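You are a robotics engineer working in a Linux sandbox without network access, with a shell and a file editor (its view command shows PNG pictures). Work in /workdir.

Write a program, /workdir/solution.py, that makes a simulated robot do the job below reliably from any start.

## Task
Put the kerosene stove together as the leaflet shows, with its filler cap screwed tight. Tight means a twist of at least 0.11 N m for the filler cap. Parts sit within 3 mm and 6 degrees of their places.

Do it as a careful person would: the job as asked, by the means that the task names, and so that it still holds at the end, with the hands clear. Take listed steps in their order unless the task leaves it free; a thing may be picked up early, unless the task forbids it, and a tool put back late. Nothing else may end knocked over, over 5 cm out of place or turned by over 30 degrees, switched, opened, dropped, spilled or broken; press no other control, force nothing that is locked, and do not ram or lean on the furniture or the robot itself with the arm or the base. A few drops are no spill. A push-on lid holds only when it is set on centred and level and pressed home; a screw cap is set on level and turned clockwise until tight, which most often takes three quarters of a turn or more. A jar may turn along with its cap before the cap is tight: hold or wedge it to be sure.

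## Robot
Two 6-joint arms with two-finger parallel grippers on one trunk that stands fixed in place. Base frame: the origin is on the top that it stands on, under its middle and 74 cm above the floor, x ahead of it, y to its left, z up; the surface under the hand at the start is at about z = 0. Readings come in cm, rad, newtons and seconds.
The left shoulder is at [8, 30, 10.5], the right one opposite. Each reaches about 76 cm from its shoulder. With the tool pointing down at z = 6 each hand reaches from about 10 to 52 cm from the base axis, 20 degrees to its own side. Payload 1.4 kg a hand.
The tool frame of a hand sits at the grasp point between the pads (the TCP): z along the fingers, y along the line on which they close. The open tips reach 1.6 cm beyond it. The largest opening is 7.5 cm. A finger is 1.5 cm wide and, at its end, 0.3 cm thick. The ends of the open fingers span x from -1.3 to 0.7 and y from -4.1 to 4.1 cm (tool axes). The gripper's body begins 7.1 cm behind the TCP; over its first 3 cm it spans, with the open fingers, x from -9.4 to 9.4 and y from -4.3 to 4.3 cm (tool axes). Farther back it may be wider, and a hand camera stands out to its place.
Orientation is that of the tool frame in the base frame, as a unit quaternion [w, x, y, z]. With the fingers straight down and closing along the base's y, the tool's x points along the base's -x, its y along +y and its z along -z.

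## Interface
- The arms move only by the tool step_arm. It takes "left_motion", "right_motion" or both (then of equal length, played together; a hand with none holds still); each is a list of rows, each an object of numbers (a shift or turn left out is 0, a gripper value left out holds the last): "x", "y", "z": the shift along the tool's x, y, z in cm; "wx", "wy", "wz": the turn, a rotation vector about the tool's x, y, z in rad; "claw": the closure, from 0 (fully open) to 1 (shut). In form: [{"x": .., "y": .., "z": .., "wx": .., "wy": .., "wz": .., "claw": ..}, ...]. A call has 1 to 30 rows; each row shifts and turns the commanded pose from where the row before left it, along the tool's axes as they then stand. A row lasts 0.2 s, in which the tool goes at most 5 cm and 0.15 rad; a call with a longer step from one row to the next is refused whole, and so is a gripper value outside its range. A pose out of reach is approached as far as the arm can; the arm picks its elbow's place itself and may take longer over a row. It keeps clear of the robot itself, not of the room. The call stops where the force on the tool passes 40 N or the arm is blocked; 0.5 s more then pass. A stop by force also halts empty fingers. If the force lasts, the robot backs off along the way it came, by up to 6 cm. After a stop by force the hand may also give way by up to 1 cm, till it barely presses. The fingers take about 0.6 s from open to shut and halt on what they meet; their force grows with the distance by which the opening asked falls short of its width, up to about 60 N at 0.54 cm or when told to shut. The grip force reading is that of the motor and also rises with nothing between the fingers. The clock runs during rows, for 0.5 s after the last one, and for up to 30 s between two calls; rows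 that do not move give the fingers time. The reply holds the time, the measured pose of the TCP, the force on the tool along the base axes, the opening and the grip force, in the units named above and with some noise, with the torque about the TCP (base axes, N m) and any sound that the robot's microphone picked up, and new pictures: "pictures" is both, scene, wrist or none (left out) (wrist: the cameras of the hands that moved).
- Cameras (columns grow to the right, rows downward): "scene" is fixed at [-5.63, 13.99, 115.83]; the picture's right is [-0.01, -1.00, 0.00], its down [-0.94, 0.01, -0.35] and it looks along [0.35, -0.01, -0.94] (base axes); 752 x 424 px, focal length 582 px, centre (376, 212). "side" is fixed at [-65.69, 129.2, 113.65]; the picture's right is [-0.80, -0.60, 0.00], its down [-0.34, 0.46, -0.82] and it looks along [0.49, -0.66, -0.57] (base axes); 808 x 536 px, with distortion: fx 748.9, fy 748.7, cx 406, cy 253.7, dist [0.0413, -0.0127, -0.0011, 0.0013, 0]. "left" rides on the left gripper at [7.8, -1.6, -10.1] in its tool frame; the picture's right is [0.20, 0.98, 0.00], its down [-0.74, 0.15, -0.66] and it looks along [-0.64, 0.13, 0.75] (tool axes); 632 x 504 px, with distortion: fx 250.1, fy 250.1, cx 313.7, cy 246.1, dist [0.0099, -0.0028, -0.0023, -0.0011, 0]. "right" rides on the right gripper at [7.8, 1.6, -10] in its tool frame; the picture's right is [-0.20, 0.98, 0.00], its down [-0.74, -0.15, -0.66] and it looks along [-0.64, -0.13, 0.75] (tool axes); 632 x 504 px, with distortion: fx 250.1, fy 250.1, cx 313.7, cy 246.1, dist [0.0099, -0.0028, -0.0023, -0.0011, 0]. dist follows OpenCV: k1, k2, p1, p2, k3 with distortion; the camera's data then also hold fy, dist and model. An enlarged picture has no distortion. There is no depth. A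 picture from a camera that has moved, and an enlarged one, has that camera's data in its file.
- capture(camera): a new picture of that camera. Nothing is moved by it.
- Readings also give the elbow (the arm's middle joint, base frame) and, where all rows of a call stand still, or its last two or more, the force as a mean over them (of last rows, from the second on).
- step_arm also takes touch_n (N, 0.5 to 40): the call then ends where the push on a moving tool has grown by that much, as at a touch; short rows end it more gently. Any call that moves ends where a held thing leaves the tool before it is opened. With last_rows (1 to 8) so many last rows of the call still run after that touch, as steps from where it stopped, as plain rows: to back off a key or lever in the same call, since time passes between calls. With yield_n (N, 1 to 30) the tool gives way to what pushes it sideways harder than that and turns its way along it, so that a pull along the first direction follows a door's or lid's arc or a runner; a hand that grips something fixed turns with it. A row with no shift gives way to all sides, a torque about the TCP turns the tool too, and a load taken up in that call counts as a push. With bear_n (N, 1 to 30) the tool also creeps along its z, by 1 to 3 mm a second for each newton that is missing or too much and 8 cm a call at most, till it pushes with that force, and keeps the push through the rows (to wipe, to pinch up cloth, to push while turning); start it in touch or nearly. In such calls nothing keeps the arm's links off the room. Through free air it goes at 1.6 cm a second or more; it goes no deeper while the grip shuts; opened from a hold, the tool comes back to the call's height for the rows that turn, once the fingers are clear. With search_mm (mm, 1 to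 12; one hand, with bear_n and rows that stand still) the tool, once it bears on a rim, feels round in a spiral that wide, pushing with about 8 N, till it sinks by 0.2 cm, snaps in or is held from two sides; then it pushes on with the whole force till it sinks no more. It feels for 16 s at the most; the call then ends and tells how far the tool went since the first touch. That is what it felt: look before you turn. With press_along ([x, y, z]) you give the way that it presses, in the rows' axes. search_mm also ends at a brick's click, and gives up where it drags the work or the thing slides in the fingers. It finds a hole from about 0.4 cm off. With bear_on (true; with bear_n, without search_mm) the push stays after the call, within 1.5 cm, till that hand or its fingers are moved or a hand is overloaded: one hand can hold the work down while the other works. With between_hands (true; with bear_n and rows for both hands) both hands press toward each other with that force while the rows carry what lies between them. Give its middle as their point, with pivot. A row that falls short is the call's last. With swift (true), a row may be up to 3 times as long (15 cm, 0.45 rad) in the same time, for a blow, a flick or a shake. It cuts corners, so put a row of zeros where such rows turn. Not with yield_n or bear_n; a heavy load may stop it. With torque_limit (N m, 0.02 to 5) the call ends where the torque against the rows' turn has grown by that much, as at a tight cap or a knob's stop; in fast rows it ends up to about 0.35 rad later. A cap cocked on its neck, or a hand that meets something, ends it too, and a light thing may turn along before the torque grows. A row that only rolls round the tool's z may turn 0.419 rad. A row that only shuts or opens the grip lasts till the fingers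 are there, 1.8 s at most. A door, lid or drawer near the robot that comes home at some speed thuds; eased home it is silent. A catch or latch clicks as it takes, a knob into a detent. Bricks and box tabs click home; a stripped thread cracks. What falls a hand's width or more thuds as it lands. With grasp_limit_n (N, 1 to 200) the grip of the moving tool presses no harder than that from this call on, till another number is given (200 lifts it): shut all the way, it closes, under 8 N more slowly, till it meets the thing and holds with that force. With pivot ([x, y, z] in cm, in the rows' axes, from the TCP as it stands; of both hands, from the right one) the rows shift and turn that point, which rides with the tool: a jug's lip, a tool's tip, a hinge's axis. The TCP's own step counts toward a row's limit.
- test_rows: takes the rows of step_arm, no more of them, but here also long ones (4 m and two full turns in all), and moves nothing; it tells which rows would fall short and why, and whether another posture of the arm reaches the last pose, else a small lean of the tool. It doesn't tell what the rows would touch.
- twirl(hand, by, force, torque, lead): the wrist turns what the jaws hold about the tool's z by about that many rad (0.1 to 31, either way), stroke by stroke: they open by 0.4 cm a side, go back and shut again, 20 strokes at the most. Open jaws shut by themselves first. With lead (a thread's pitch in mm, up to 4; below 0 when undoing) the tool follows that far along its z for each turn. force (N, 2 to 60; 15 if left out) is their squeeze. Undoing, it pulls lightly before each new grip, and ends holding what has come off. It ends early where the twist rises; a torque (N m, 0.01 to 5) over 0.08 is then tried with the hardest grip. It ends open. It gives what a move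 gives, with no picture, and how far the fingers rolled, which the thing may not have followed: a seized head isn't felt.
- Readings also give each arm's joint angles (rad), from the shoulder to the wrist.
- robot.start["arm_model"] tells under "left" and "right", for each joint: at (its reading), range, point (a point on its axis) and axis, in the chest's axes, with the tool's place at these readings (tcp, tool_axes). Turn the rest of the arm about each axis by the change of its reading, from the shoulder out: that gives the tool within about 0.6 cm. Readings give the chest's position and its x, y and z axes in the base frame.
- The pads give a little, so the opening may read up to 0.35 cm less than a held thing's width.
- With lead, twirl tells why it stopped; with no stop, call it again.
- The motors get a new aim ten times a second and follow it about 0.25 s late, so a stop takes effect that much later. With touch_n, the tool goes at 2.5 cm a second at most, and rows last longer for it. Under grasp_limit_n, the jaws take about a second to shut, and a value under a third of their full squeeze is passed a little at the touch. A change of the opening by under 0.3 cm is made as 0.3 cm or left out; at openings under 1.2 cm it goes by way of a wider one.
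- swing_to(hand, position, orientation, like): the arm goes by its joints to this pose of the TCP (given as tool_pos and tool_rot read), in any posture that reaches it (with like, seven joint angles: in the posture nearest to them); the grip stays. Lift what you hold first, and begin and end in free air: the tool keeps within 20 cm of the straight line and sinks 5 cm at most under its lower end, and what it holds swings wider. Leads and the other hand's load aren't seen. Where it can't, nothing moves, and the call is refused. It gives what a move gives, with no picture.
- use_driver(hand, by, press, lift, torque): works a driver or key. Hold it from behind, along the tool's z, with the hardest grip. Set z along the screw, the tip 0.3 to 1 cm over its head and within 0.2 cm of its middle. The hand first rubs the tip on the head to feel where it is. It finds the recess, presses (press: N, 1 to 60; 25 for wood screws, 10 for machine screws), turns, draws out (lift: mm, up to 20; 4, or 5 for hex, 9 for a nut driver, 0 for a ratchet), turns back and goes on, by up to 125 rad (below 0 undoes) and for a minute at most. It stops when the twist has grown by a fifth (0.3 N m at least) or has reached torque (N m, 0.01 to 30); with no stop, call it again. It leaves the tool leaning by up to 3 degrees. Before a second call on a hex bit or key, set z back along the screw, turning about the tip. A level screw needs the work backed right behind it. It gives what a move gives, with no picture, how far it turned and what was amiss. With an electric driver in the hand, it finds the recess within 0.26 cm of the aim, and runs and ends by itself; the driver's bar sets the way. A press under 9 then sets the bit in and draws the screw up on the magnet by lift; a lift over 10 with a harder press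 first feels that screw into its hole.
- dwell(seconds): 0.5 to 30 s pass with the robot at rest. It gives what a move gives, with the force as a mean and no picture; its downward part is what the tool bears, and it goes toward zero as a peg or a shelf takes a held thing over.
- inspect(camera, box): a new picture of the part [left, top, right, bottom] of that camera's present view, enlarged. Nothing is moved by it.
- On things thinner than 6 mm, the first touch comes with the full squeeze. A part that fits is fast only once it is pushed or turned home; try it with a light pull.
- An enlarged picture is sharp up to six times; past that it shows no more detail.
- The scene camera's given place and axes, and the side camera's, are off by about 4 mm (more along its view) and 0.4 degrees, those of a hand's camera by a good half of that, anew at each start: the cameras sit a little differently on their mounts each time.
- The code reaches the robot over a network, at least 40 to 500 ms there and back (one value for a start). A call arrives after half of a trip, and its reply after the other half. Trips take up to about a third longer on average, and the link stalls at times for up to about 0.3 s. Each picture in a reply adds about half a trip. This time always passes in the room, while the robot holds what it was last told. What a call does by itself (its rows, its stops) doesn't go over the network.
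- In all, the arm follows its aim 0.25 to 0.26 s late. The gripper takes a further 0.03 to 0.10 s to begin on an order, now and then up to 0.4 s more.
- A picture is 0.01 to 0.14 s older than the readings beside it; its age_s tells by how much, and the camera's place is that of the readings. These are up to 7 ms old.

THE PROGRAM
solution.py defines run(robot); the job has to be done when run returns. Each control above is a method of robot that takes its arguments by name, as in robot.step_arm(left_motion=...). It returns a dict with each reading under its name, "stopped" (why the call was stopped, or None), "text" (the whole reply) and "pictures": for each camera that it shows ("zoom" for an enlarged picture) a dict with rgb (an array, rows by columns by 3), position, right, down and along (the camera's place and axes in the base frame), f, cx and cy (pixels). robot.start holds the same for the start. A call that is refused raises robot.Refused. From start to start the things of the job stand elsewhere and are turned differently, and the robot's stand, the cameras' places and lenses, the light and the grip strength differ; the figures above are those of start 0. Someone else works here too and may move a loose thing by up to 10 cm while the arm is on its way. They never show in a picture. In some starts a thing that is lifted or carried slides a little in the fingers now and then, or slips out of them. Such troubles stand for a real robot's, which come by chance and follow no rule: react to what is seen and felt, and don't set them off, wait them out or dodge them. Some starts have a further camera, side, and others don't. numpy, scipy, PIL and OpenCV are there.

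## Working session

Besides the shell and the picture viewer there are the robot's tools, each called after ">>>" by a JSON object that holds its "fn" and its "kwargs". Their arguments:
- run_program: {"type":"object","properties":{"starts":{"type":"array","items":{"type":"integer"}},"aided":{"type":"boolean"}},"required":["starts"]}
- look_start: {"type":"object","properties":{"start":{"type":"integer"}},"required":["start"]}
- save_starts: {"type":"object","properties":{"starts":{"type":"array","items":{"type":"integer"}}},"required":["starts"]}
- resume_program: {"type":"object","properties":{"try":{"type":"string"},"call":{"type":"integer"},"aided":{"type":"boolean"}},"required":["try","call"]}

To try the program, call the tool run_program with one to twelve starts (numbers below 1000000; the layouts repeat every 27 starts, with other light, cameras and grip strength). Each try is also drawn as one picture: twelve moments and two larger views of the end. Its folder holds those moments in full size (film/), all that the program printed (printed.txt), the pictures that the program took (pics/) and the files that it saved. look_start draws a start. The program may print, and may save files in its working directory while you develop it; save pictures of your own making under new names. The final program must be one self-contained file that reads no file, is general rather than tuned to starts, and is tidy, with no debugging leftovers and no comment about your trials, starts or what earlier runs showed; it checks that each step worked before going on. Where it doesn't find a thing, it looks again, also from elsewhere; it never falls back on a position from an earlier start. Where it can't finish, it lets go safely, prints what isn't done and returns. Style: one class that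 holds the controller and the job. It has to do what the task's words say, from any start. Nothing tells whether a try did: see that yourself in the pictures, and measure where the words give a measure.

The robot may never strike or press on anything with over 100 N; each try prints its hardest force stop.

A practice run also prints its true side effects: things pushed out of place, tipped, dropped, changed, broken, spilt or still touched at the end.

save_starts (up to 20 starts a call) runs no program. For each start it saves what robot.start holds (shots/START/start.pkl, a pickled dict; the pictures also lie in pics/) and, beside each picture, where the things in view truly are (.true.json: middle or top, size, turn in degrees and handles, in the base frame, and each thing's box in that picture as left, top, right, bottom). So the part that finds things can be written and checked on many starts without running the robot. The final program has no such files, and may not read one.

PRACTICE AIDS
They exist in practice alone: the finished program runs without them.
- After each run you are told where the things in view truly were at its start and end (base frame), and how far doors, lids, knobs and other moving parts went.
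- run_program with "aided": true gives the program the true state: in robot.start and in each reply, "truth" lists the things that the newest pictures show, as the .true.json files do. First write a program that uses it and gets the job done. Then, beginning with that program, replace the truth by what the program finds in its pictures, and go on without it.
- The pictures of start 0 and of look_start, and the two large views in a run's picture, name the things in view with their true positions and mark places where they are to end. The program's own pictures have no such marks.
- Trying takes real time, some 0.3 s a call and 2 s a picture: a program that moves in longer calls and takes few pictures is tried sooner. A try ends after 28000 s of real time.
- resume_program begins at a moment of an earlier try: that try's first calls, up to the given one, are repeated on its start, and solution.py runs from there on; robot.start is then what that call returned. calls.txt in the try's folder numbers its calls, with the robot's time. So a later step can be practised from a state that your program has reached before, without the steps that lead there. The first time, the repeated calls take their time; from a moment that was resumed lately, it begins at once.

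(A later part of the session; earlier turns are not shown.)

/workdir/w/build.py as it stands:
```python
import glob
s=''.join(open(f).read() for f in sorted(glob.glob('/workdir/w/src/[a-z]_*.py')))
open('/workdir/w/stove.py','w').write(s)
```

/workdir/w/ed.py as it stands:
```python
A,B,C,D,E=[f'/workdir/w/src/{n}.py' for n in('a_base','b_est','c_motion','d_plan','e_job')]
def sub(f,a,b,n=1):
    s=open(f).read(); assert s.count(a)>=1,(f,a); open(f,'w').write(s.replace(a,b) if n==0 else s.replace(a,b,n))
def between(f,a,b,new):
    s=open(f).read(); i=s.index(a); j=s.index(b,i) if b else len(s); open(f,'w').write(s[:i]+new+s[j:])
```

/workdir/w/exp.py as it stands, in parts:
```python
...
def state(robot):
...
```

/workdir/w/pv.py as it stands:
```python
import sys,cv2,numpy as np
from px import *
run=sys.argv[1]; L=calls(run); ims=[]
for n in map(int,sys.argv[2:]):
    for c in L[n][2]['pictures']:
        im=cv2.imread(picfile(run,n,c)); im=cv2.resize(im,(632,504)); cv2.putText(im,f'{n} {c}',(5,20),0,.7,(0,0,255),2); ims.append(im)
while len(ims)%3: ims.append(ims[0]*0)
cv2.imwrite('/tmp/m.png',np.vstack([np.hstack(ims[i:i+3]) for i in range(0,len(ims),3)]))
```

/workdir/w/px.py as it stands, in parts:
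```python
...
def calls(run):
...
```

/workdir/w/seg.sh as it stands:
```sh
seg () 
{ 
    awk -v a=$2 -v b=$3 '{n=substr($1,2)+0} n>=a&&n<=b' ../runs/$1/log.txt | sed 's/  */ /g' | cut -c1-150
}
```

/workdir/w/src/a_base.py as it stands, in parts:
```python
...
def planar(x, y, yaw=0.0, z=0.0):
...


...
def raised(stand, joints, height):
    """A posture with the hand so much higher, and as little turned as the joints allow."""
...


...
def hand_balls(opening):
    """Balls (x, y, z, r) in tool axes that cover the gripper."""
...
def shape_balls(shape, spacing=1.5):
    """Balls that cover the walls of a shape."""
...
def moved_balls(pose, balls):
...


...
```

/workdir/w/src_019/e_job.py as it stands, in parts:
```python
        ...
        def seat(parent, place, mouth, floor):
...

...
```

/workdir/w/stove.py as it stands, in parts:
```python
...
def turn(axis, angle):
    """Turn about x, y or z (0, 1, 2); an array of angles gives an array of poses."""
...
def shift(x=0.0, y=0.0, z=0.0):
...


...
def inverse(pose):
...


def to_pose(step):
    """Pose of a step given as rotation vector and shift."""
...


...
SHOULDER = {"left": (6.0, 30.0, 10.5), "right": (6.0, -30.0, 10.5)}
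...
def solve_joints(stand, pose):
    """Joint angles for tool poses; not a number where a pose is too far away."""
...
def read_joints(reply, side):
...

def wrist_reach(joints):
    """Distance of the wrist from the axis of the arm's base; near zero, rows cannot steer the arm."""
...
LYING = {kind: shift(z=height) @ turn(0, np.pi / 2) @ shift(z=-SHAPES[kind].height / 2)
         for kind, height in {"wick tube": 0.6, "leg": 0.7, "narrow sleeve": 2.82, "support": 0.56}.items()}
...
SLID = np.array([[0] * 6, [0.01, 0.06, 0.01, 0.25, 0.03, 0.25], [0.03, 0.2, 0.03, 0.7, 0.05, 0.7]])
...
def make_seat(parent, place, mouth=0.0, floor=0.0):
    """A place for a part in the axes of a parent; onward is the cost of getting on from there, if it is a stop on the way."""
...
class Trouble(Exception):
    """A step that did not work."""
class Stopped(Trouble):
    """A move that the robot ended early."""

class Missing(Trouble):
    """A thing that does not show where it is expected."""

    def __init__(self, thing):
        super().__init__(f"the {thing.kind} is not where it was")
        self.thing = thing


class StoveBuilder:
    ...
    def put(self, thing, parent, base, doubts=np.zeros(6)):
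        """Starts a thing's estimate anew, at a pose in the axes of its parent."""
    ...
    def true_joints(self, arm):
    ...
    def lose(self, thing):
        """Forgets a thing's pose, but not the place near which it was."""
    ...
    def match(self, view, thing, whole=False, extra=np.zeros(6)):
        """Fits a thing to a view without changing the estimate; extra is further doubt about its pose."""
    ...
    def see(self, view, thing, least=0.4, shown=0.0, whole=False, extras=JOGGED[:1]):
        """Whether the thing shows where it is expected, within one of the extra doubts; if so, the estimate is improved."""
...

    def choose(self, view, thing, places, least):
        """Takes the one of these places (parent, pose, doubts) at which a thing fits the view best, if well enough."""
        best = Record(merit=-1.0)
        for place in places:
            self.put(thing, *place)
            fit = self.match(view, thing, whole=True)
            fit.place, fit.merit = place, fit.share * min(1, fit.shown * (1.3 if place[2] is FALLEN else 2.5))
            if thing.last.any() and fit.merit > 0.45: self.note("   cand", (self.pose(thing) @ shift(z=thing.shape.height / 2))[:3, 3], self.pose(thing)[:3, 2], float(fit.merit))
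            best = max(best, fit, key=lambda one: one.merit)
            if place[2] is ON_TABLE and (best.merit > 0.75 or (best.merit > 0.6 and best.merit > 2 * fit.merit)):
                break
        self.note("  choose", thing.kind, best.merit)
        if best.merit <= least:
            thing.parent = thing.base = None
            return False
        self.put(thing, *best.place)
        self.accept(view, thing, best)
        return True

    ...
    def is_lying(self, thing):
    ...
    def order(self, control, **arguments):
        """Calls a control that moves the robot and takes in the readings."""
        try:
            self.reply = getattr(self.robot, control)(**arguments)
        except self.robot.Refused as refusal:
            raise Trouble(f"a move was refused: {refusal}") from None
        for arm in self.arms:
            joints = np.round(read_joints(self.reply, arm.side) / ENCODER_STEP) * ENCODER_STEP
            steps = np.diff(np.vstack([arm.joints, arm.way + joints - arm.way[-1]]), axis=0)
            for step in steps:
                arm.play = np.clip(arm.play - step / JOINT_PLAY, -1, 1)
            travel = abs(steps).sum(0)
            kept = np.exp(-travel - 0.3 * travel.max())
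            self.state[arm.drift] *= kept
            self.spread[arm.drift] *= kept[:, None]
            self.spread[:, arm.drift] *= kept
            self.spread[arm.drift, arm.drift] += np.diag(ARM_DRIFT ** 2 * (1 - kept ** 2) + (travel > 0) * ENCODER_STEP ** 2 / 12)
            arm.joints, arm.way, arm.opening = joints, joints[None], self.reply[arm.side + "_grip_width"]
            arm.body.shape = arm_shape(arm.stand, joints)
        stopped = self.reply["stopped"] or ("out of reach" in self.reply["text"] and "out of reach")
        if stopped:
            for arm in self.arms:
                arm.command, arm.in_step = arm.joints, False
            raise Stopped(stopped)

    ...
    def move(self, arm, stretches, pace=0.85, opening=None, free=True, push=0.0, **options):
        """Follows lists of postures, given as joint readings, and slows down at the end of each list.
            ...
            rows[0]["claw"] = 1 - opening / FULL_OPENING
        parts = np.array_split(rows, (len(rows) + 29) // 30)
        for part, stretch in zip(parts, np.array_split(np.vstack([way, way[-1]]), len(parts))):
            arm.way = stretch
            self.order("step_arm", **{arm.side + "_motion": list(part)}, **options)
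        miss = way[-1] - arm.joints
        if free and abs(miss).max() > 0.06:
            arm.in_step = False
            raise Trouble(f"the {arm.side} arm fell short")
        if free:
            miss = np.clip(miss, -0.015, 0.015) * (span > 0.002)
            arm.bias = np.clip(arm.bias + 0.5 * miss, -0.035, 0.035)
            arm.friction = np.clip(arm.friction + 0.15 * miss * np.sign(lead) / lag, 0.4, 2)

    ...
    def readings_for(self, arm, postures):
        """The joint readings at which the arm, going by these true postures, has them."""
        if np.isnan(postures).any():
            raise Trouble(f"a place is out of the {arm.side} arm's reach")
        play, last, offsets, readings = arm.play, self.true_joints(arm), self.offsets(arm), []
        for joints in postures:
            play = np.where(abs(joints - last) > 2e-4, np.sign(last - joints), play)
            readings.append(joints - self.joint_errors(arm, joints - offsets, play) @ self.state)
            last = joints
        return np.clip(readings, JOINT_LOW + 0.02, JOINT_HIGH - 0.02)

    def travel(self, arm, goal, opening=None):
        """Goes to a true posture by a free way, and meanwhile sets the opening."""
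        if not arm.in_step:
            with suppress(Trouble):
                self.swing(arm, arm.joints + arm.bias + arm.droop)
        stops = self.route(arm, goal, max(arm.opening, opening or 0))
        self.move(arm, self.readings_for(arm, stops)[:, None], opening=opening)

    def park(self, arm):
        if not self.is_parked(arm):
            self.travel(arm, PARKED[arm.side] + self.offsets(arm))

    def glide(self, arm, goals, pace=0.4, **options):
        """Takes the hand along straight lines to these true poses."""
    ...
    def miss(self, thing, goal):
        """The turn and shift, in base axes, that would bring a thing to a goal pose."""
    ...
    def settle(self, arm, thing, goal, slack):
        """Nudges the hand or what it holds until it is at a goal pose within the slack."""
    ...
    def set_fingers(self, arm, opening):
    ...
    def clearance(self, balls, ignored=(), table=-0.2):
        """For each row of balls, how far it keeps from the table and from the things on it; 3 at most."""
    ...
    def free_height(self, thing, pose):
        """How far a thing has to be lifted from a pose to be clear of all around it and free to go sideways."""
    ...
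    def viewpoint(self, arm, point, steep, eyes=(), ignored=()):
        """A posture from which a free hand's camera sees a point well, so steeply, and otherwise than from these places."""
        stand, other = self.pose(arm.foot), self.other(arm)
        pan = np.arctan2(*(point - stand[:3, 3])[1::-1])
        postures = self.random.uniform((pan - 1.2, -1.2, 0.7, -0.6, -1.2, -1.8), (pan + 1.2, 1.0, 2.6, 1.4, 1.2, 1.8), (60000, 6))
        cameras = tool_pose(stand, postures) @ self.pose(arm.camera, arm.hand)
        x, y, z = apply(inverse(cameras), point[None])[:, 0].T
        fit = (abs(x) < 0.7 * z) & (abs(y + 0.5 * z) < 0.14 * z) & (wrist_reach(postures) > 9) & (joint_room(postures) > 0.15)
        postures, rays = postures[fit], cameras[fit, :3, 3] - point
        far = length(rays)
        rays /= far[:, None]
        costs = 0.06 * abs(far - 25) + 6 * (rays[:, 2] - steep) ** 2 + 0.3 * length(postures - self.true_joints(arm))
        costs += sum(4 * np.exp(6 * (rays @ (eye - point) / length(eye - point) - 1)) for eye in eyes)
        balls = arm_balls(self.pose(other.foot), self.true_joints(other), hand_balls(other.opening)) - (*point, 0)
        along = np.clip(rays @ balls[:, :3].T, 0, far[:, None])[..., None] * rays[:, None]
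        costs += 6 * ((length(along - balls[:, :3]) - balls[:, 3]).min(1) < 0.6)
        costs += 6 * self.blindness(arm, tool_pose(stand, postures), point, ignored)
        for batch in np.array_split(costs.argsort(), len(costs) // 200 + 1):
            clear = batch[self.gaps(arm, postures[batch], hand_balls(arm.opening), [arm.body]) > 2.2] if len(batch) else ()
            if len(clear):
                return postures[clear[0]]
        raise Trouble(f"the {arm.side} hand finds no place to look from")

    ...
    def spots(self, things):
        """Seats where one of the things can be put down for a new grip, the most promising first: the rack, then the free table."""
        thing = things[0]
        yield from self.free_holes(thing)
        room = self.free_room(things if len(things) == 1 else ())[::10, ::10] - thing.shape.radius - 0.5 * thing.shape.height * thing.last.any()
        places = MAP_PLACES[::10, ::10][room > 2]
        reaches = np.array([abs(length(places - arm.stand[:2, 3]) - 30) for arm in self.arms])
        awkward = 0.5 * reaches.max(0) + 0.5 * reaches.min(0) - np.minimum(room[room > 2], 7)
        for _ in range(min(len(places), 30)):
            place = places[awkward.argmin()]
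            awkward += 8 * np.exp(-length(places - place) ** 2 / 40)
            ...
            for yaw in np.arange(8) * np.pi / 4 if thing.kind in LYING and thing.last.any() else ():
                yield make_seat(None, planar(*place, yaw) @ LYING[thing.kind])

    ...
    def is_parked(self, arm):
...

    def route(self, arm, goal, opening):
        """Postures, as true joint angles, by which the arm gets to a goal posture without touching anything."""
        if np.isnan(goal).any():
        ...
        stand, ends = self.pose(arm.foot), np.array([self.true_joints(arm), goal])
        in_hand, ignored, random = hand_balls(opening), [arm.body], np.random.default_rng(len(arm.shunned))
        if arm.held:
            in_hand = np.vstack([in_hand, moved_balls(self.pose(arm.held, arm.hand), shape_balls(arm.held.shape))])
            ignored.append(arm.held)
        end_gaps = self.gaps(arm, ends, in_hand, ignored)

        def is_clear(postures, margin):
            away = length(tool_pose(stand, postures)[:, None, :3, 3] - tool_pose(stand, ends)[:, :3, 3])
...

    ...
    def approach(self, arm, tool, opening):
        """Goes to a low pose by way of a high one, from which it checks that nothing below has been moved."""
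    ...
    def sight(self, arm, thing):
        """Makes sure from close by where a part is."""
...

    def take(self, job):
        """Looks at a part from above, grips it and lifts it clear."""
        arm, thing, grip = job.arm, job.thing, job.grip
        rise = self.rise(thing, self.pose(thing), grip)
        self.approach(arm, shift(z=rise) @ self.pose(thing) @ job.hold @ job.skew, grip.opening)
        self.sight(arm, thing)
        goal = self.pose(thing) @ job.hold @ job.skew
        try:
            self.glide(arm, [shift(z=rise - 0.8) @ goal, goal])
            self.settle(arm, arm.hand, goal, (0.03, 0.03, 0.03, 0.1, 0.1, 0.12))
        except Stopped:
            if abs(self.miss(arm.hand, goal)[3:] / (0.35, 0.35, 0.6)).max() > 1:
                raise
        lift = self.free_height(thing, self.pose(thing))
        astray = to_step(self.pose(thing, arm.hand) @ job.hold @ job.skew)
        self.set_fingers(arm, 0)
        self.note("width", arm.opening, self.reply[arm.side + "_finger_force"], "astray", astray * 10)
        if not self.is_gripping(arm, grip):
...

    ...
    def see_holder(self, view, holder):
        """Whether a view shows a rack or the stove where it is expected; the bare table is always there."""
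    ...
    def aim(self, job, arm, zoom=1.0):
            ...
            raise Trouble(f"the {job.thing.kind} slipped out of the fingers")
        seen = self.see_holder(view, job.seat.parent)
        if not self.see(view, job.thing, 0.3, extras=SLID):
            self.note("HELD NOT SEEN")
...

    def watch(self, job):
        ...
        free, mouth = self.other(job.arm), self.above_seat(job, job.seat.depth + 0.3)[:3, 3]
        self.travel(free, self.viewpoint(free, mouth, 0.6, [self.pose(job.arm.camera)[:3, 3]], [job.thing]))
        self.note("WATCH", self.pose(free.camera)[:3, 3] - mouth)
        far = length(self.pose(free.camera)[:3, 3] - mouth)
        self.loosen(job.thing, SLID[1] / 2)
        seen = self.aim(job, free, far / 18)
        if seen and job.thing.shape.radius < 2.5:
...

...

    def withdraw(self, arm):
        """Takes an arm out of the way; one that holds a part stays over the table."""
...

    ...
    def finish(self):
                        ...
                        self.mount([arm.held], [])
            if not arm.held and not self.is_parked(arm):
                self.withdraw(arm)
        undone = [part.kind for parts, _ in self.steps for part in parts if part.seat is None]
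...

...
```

View /tmp/m.png

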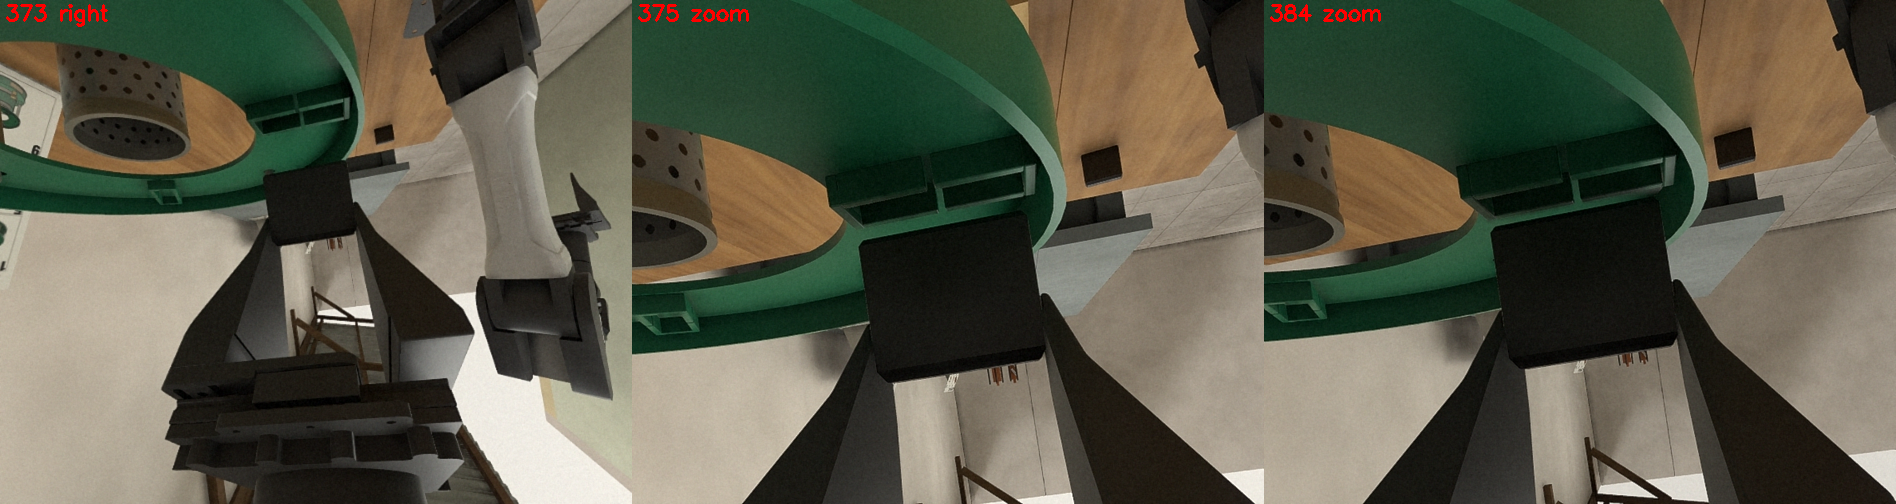

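```bash
cd /workdir/w; python3 - <<'E'
from ed import *
sub(C,'raise Trouble(f"the {arm.side} arm fell short")','raise Stopped(f"the {arm.side} arm fell short")')
sub(E,'''        self.travel(free, self.viewpoint(free, mouth, 0.6, [self.pose(job.arm.camera)[:3, 3]], [job.thing]))
''','''        try:
            self.travel(free, self.viewpoint(free, mouth, 0.6, [self.pose(job.arm.camera)[:3, 3]], [job.thing]))
        except NoWay:
            return False
''')
sub(B,'''class Missing(Trouble):''','''class NoWay(Trouble):
    """A move for which no plan is found."""


class Missing(Trouble):''')
sub(D,'raise Trouble(','raise NoWay(',0)
sub(C,'''raise Trouble(f"a place is out''','''raise NoWay(f"a place is out''')
sub(D,'''        fit = (abs(x) < 0.7 * z) & (abs(y + 0.5 * z) < 0.14 * z) &''','''        fit = (abs(x) < 0.7 * z) & (abs(y + 0.5 * z) < 0.3 * z) &''')
sub(D,'''        costs += sum(4 * np.exp(6 * (rays''','''        costs += 3 * (abs(y + 0.5 * z) > 0.14 * z)[fit]
        costs += sum(4 * np.exp(6 * (rays''')
sub(E,'''        seen = self.see_holder(view, job.seat.parent)
        if not self.see(view, job.thing, 0.3, extras=SLID):''','''        if job.thing.kind == "leg" and job.thing.last.any() and self.see_reversed(view, job.thing):
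            raise Trouble("the leg is held upside down")
        seen = self.see_holder(view, job.seat.parent)
        if not self.see(view, job.thing, 0.3, extras=SLID):''')
sub(B,'''    def choose(self, view, thing, places, least):''','''    def see_reversed(self, view, thing):
        """Whether a held rod fits a view much better with its ends swapped; if so, the estimate is mended."""
        base, pose = thing.base, self.pose(thing, thing.parent) @ shift(z=thing.shape.height) @ turn(0, np.pi)
        share = self.match(view, thing, extra=SLID[1]).share
        thing.base = pose @ inverse(to_pose(self.state[thing.block]))
        is_reversed = self.match(view, thing, extra=SLID[1]).share > share + 0.18
        thing.base = base
        if is_reversed:
            self.put(thing, thing.parent, pose, SLID[1])
        return is_reversed

    def choose(self, view, thing, places, least):''')
E
python3 build.py; . ./seg.sh; grep -n "TROUBLE\|=====\|TEXT" ../runs/020_start20/log.txt | cut -c1-250 | head -30; seg 020_start2 725 735 | grep -v see
```

```text
46:[30] ===== wick tube left 3.35 tilt 0.65 w 1.2 t 71.4 
59:[40] TROUBLE the held thing left the tool
80:[60] ===== wick tube right 23.61 tilt -1.5 w 1.2 t 122.0 RELAY [27.1  6. ]
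86:[67] TROUBLE the right arm fell short
87:[69] TEXT step_arm right hand out of reach, approached as far as the arm can: row 1 (row 1: the arm can't take that pose from this posture; short by 0.0 cm and 0.087 rad)
100:[83] ===== wick tube right 27.12 tilt -1.5 w 1.2 t 170.8 RELAY [27.1  6. ]
103:[87] TROUBLE the right arm fell short
104:[89] TEXT step_arm right hand out of reach, approached as far as the arm can: row 1 (row 1: the arm can't take that pose from this posture; short by 0.0 cm and 0.087 rad)
117:[103] ===== wick tube left 26.62 tilt 2.4 w 1.2 t 213.7 RELAY [21.80796898  8.19203102]
126:[112] TROUBLE the wick tube cannot be set in as it is held
139:[125] TROUBLE no way to take the wick tube to its place
152:[138] TROUBLE no way to take the wick tube to its place
153:[138] TROUBLE GIVEN UP ONE no way to take the wick tube to its place
154:[138] TROUBLE GIVEN UP no way to take the wick tube to its place
[727] WATCH [-3.77 40.46 14.57]
[731] miss [ 0.24 -0.24 0.84 0.75 2.05 -6.41]
[732] TROUBLE the right arm fell short
```

```bash
cd /workdir/w; cat > t76.py <<'E'
"""t76.py RUN a b: commanded and reached joints"""
import sys
from stove import *
from px import *
np.set_printoptions(suppress=True,linewidth=200,precision=2)
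L=calls(sys.argv[1]); cmd={}
for n,(name,k,r) in enumerate(L):
    if name=='swing_to':
        P=np.eye(4); P[:3,:3]=Rotation.from_quat(np.roll(k['orientation'],-1)).as_matrix(); P[:3,3]=k['position']; cmd[k['hand']]=P
    if name=='step_arm':
        for s in SHOULDER:
            rows=k.get(s+'_motion')
            if rows and s in cmd:
                Ps=[cmd[s]]
                for row in rows:
                    T=np.eye(4); T[:3,:3]=Rotation.from_rotvec([row.get(a,0) for a in('wx','wy','wz')]).as_matrix(); T[:3,3]=[row.get(a,0) for a in 'xyz']; Ps.append(Ps[-1]@T)
                cmd[s]=Ps[-1]
                if int(sys.argv[2])<=n<=int(sys.argv[3]):
                    q=solve_joints(shift(*SHOULDER[s]),np.array(Ps)); now=read_joints(r,s)
                    print(n,s,len(rows),'cmd',q[-1],'lag',((q[-1]-now)*1000).round(),'reach',wrist_reach(q).min().round(1),wrist_reach(now).round(1),r[s+'_force'],r[s+'_tool_pos'],r['stopped'])
print([(j['range']) for j in L[0][2]['arm_model']['left']['joints']] if 'joints' in L[0][2]['arm_model']['left'] else L[0][2]['arm_model']['left'].keys())
E
python3 t76.py 020_start20 61 70;  python3 t76.py 020_start2 722 734 | head -8; python3 pv.py 020_start20 65 68 112
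```

```text
61 left 29 cmd [2.36 0.11 1.29 1.21 0.01 0.01] lag [  4.  -5. -12.   4.   5.   1.] reach 29.0 32.0 [0.5, -0.5, -2.7] [-19.73, 55.8, 23.29] None
62 right 21 cmd [-0.58  0.34  1.14  1.26 -0.03 -0.81] lag [ 1.  5. -4.  1. -3. -8.] reach 31.3 37.5 [-1.7, 1.4, -2.6] [38.84, -55.12, 20.33] None
63 right 20 cmd [ 1.03  0.55  0.99  1.31 -0.04 -1.56] lag [ 5.  7.  6. -8.  0. -4.] reach 37.6 42.1 [-0.2, -2.7, -1.2] [33.35, 8.23, 16.82] None
65 right 5 cmd [ 1.03  0.49  1.4   0.93 -0.02 -1.54] lag [  2. -14.  13.  -9.   8.   5.] reach 41.9 42.1 [4.2, 6.0, 1.7] [33.46, 8.44, 8.57] None
67 right 6 cmd [ 1.04  0.56  1.57  0.72 -0.03 -1.53] lag [ -4. 113.  51. -85. -37.  -4.] reach 41.9 41.1 [-6.3, -5.8, 20.4] [33.32, 8.27, 7.82] None
69 right 1 cmd [ 1.04  0.56  1.57  0.72 -0.03 -1.53] lag [ -6. 116.  56. -94. -47.  -4.] reach 42.2 41.0 [0.2, 0.9, 1.3] [33.37, 8.22, 8.17] None
70 right 5 cmd [ 1.02  0.52  1.45  0.87 -0.04 -1.54] lag [ -26.  108. -153.  174.  -61.  -21.] reach 42.1 40.4 [-3.6, -3.8, 0.4] [33.52, 8.49, 7.81] None
dict_keys(['at', 'range', 'point', 'axis', 'slides', 'tcp', 'tool_axes'])
722 right 3 cmd [-1.14  0.02  2.76  0.17  1.39 -1.78] lag [ -2.  17.   2.  -5. -85.  18.] reach 18.2 18.3 [-0.2, 1.5, 5.3] [-1.59, -54.14, 11.96] None
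723 right 8 cmd [-1.14  0.07  2.76  0.15  1.38 -1.76] lag [   1.   29.    7.   17. -118.   37.] reach 18.1 18.5 [-0.1, 1.0, 8.4] [-1.55, -54.13, 11.83] None
724 right 3 cmd [-1.14  0.09  2.78  0.08  1.39 -1.81] lag [  -1.   32.    6.   42. -131.   54.] reach 18.0 18.6 [-0.2, 1.3, 9.3] [-1.42, -54.18, 11.79] None
726 left 27 cmd [-0.09  0.08  1.28  0.58  0.11 -0.18] lag [ -4.  -4.  -9. -10.   4.   0.] reach 31.8 33.7 [-2.2, -0.4, -4.1] [52.94, 23.55, 34.64] None
727 left 27 cmd [-1.72  0.4   1.58 -0.05  0.05 -0.38] lag [ -4.  11.  13. -15.   1.  -6.] reach 33.5 44.0 [1.0, 0.4, 1.7] [-4.83, -27.15, 19.03] None
730 left 27 cmd [ 0.08  0.14  1.31  0.64  0.17 -0.33] lag [  2. -14.  -2.   3.  -5.   1.] reach 35.9 36.3 [0.5, -1.1, -3.0] [54.26, 29.3, 29.44] None
731 left 26 cmd [ 2.37  0.09  1.29  1.21 -0.    0.01] lag [  0. -13.   7.   4.  -8.   2.] reach 31.1 31.5 [-3.7, 4.0, 3.9] [-20.09, 55.51, 24.47] None
732 right 5 cmd [-1.14  0.09  2.78  0.07  1.39 -1.82] lag [  -1.   23.   16.  -20. -130.  -16.] reach 18.0 18.6 [-1.3, 1.3, 7.5] [-1.49, -54.13, 11.8] None
```

View /tmp/m.png

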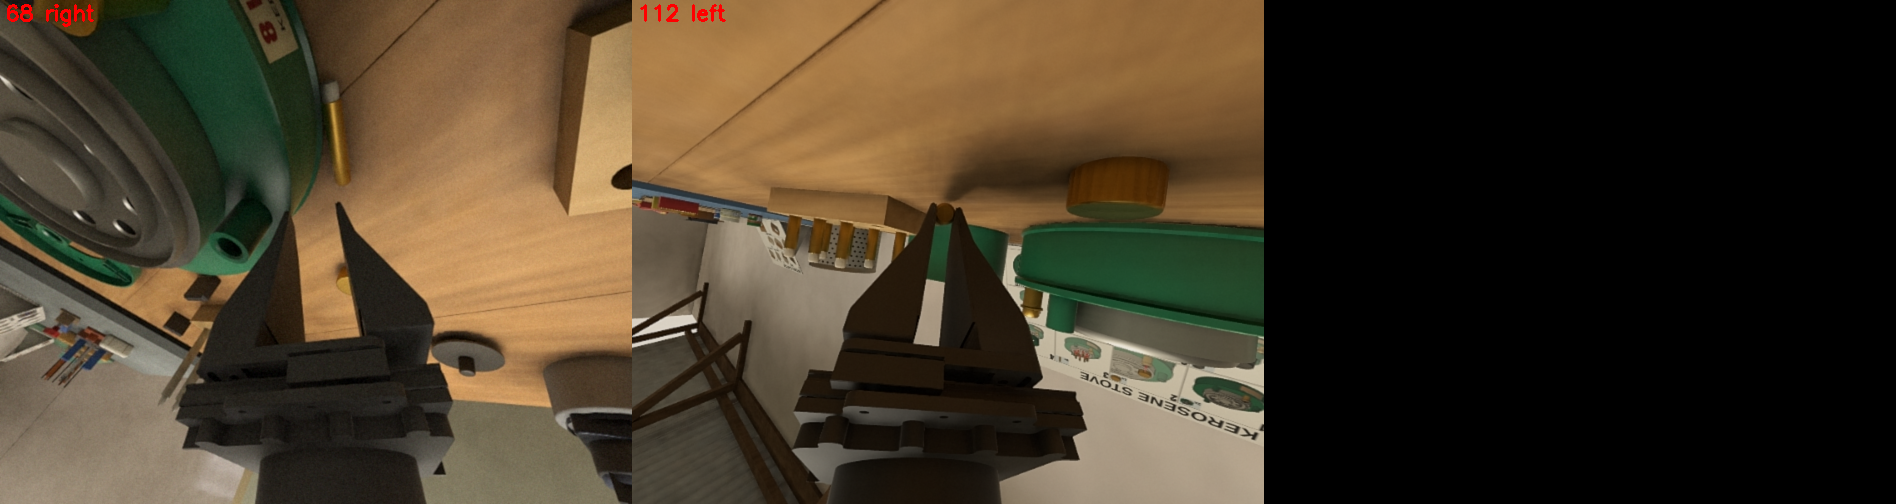

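```bash
cd /workdir/w; python3 - <<'E'
from ed import *
between(E,'    def take(self, job):','        except Stopped:\n            if abs(self.miss(arm.hand, goal)','''    def take(self, job):
        """Looks at a part from above, grips it and lifts it clear."""
        arm, thing, grip = job.arm, job.thing, job.grip
        slack = (0.03, 0.03, 0.03, 0.1, 0.1, 0.12)
        rise = max(self.rise(thing, self.pose(thing), grip), self.is_lying(thing) and self.free_height(thing, self.pose(thing)))
        self.approach(arm, shift(z=rise) @ self.pose(thing) @ job.hold @ job.skew, grip.opening)
        self.sight(arm, thing)
        goal = self.pose(thing) @ job.hold @ job.skew
        if self.is_lying(thing):
            goals = np.array([goal @ shift(y=aside) for aside in (0, -0.3, 0.3)])
            gaps = self.clearance(moved_balls(goals, hand_balls(grip.opening)), [thing, arm.body], -3)
            goal = goals[np.minimum(gaps, 0.5).argmax()]
            self.settle(arm, arm.hand, shift(z=rise - 0.4) @ goal, slack)
        try:
            self.glide(arm, [shift(z=rise - 0.8) @ goal, goal])
            self.settle(arm, arm.hand, goal, slack)
''')
sub(D,"yield make_seat(None, planar(*place, yaw) @ LYING[thing.kind])","yield make_seat(None, planar(*place, yaw, 0.2) @ LYING[thing.kind])")
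sub(D,'''        in_hand, ignored, random = hand_balls(opening), [arm.body], np.random.default_rng(len(arm.shunned))
        if arm.held:
            in_hand = np.vstack([in_hand, moved_balls(self.pose(arm.held, arm.hand), shape_balls(arm.held.shape))])
            ignored.append(arm.held)
''','''        in_hand, ignored, random = self.in_hand(arm, opening), [arm.body, arm.held], np.random.default_rng(len(arm.shunned))
''')
sub(D,'''    def route(self, arm, goal, opening):''','''    def in_hand(self, arm, opening):
        """Balls in tool axes that cover a hand and what it holds."""
        held = [moved_balls(self.pose(arm.held, arm.hand), shape_balls(arm.held.shape))] if arm.held else []
        return np.vstack([hand_balls(opening), *held])

    def route(self, arm, goal, opening):''')
sub(E,'''    def withdraw(self, arm):''','''    def put_down(self, arm):
        """The last resort for a held part: lowers it as far as there is room and lets go of it."""
        stand, joints = self.pose(arm.foot), self.true_joints(arm)
        postures = np.array([raised(stand, joints, -depth) for depth in np.arange(0, 35, 0.3)])
        clear = np.cumprod(self.gaps(arm, postures, self.in_hand(arm, arm.opening + 1), [arm.body, arm.held]) > 0.2)
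        with suppress(Trouble):
            self.move(arm, [self.readings_for(arm, postures[:max(clear.sum(), 1)])], 0.4, free=False)
        self.set_fingers(arm, arm.opening + 1)
        self.lose(arm.held)
        arm.held = None

    def withdraw(self, arm):''')
sub(E,'''            if arm.held:
                arm.held.failures += 1
            else:
                with suppress(Trouble):
                    self.set_fingers(arm, arm.opening + 1.2)
''','''            with suppress(Trouble):
                if not arm.held:
                    self.set_fingers(arm, arm.opening + 1.2)
                elif arm.held.failures < 4:
                    arm.held.failures += 1
                else:
                    self.put_down(arm)
''')
sub(E,'''            if not arm.held and not self.is_parked(arm):
                self.withdraw(arm)''','''            with suppress(Trouble):
                if arm.held:
                    self.put_down(arm)
            if not self.is_parked(arm):
                self.withdraw(arm)''')
E
sed -n '/^def raised/,/^def densely/p' src/a_base.py; python3 build.py; grep -n "TROUBLE\|=====\|DROP" ../runs/020_start10/log.txt | sed -n '/leg/,$p' | cut -c1-120 | head -24; ls ../cases | grep -c 020_start10
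```

```text
def raised(stand, joints, height):
    """A posture with the hand so much higher, and as little turned as the joints allow."""
    above = solve_joints(stand, shift(z=height) @ tool_pose(stand, joints))
    if np.isnan(above).any() or wrist_reach(above) < 6:
        above = joints - (0, height / 45, 0, 0, 0, 0)
    return np.clip(above, np.minimum(JOINT_LOW + 0.08, joints), np.maximum(JOINT_HIGH - 0.08, joints))


def densely(postures, step):
352:[287] ===== leg right 2.76 tilt 0.65 w 1.4 t 530.4 
360:[294] DROP leg [23.85 10.68  8.44]
361:[295] TROUBLE the held thing left the tool
427:[367] ===== leg right 14.62 tilt -1.25 w 1.4 t 787.1 
435:[376] TROUBLE the fingers missed the leg
444:[391] ===== leg right 16.44 tilt 1.35 w 1.4 t 823.1 
452:[399] TROUBLE the fingers missed the leg
461:[413] ===== leg right 18.13 tilt 1.05 w 1.4 t 855.6 
468:[420] TROUBLE the fingers missed the leg
477:[434] TROUBLE no way to take the leg to its place
486:[444] TROUBLE no way to take the leg to its place
487:[444] TROUBLE GIVEN UP ONE no way to take the leg to its place
488:[444] ===== leg left 3.31 tilt 0.5 w 1.4 t 888.2 
497:[452] DROP leg [26.52 13.36 12.16]
499:[453] TROUBLE the held thing left the tool
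516:[471] ===== leg left 4.73 tilt -1.25 w 1.4 t 938.8 
561:[496] ===== leg right 3.29 tilt 0.65 w 1.4 t 995.2 
572:[508] DROP leg [22.72 11.72 11.6 ]
573:[509] TROUBLE the held thing left the tool
591:[528] ===== leg right 4.39 tilt -1.25 w 1.4 t 1055.4 
665:[580] TROUBLE no way to take the leg to its place
674:[594] TROUBLE no way to take the leg to its place
675:[594] TROUBLE GIVEN UP no way to take the leg to its place
0
```

```bash
cd /workdir/w; . ./seg.sh; seg 020_start10 295 400 | grep " rod\|SEEK\|width" | cut -c1-100 | awk 'NR<14||NR>36'; python3 - <<'E'
from px import *
L=calls('020_start10')
for n in range(300,375):
    for t in L[n][2].get('truth') or []:
        if 'leg' in t['name'] and t['centre'][2]<6: last=t
print(last)
print([(i,*x[2]['pictures']) for i,x in enumerate(L) if x[2]['pictures'] and 300<i<400])
E
```

```text
[310] rod leg [27.82 -6.69 13.01] [-0.04 0.35 -0.93] [0.1]
[312] SEEK leg [23.98 10.79 3.57] [-13.48 12.29 19.97]
[312] rod leg [55.85 51.9 0.7 ] [ 1. -0.04 0. ] [0.07 0.07]
[314] SEEK leg [23.98 10.79 3.57] [15.23 19.27 14.05]
[314] rod leg [59.46 52.39 0.7 ] [-0.97 -0.25 0. ] [0. 0.14 0. ]
[316] SEEK leg [23.98 10.79 3.57] [-16.81 -5.33 13.02]
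[316] rod leg [55.88 51.94 0.7 ] [ 1. -0.02 0. ] [ 0.06 0.07 0. -0. ]
[318] SEEK leg [32. 10. 0.] [ 3.52 -9.02 18.05]
[318] rod leg [51.44 50.2 1.17] [0.98 0.2 0.06] [0.14 0. 0.02 0. ]
[320] SEEK leg [14. 10. 0.] [-17.37 9.82 11.88]
[320] rod leg [ 36.63 -35.84 0.7 ] [ 0.69 -0.72 0. ] [0. 0.05 0. 0. ]
[323] SEEK leg [32. 30. 0.] [11.26 3.79 18.86]
[323] rod leg [-8.1 18.34 0.7 ] [-0.9 0.43 0. ] [0. 0. 0. 0.08]
[359] rod leg [ 61.11 -36.48 1.99] [ 0.14 -0.97 -0.18] [ 0. -0.02 0. 0.46]
[361] SEEK leg [ 61.11 -36.48 1.99] [-12.92 -17.28 11.21]
[361] rod leg [37.47 26.2 2.8 ] [0.83 0.47 0.29] [0. 0.23 0. 0. ]
[363] SEEK leg [ 32. -50. 0.] [-15.8 -7.45 18.01]
[363] rod leg [ 60.86 -36.45 2.39] [ 0.06 -1. -0.06] [0. 0.46 0. 0. ]
[365] SEEK leg [ 60.86 -36.45 2.39] [-1.39 20.6 22.09]
[365] rod leg [ 60.98 -29.84 2.27] [-0.04 1. 0.03] [0.34 0. 0. 0.25]
[367] SEEK leg [ 60.98 -29.84 2.27] [-3.09 -5.5 26.21]
[367] rod leg [ 61.17 -30.55 2.71] [ 0. -0.99 0.11] [0. 0. 0.33 0.38]
[370] see rod [ 0.01 0. -0. -0.01 0.09 0.09] [0. 0.35 0.38 0. ]
[376] width 0.0 43.1 astray [-0.08 0.15 0.02 0.12 -1.13 -0.49]
[393] see rod [ 0.04 0. 0.01 -0.08 0.15 0.47] [0.36 0.38 0. 0.21]
[399] width 0.0 43.0 astray [-0.03 -0.01 0. -0.14 -0.28 0.74]Traceback (most recent call last):
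  File "<stdin>", line 6, in <module>
NameError: name 'last' is not defined. Did you mean: 'list'?
```

```bash
cd /workdir/w; python3 pv.py 020_start10 310 312 314 316 323 367;  python3 - <<'E'
from px import *
L=calls('020_start10')
for n in (310,312,314,316,323):
    print([(t['centre'],t.get('tilt')) for t in L[n][2].get('truth') or [] if 'leg' in t['name']])
E
```

```text
[([22.9, 19.1, 8.3], 0), ([23.8, 10.7, 10.9], 0), ([22.4, 11.1, 8.3], 0)]
[([22.9, 19.1, 8.3], 0), ([23.8, 10.7, 10.9], 0), ([22.4, 11.1, 8.3], 0)]
[([22.9, 19.1, 8.3], 0), ([23.8, 10.7, 10.9], 0), ([22.4, 11.1, 8.3], 0)]
[([22.9, 19.1, 8.3], 0), ([23.8, 10.7, 10.9], 0), ([22.4, 11.1, 8.3], 0)]
[([22.9, 19.1, 8.3], 0), ([23.8, 10.7, 10.9], 0), ([22.4, 11.1, 8.3], 0)]
```

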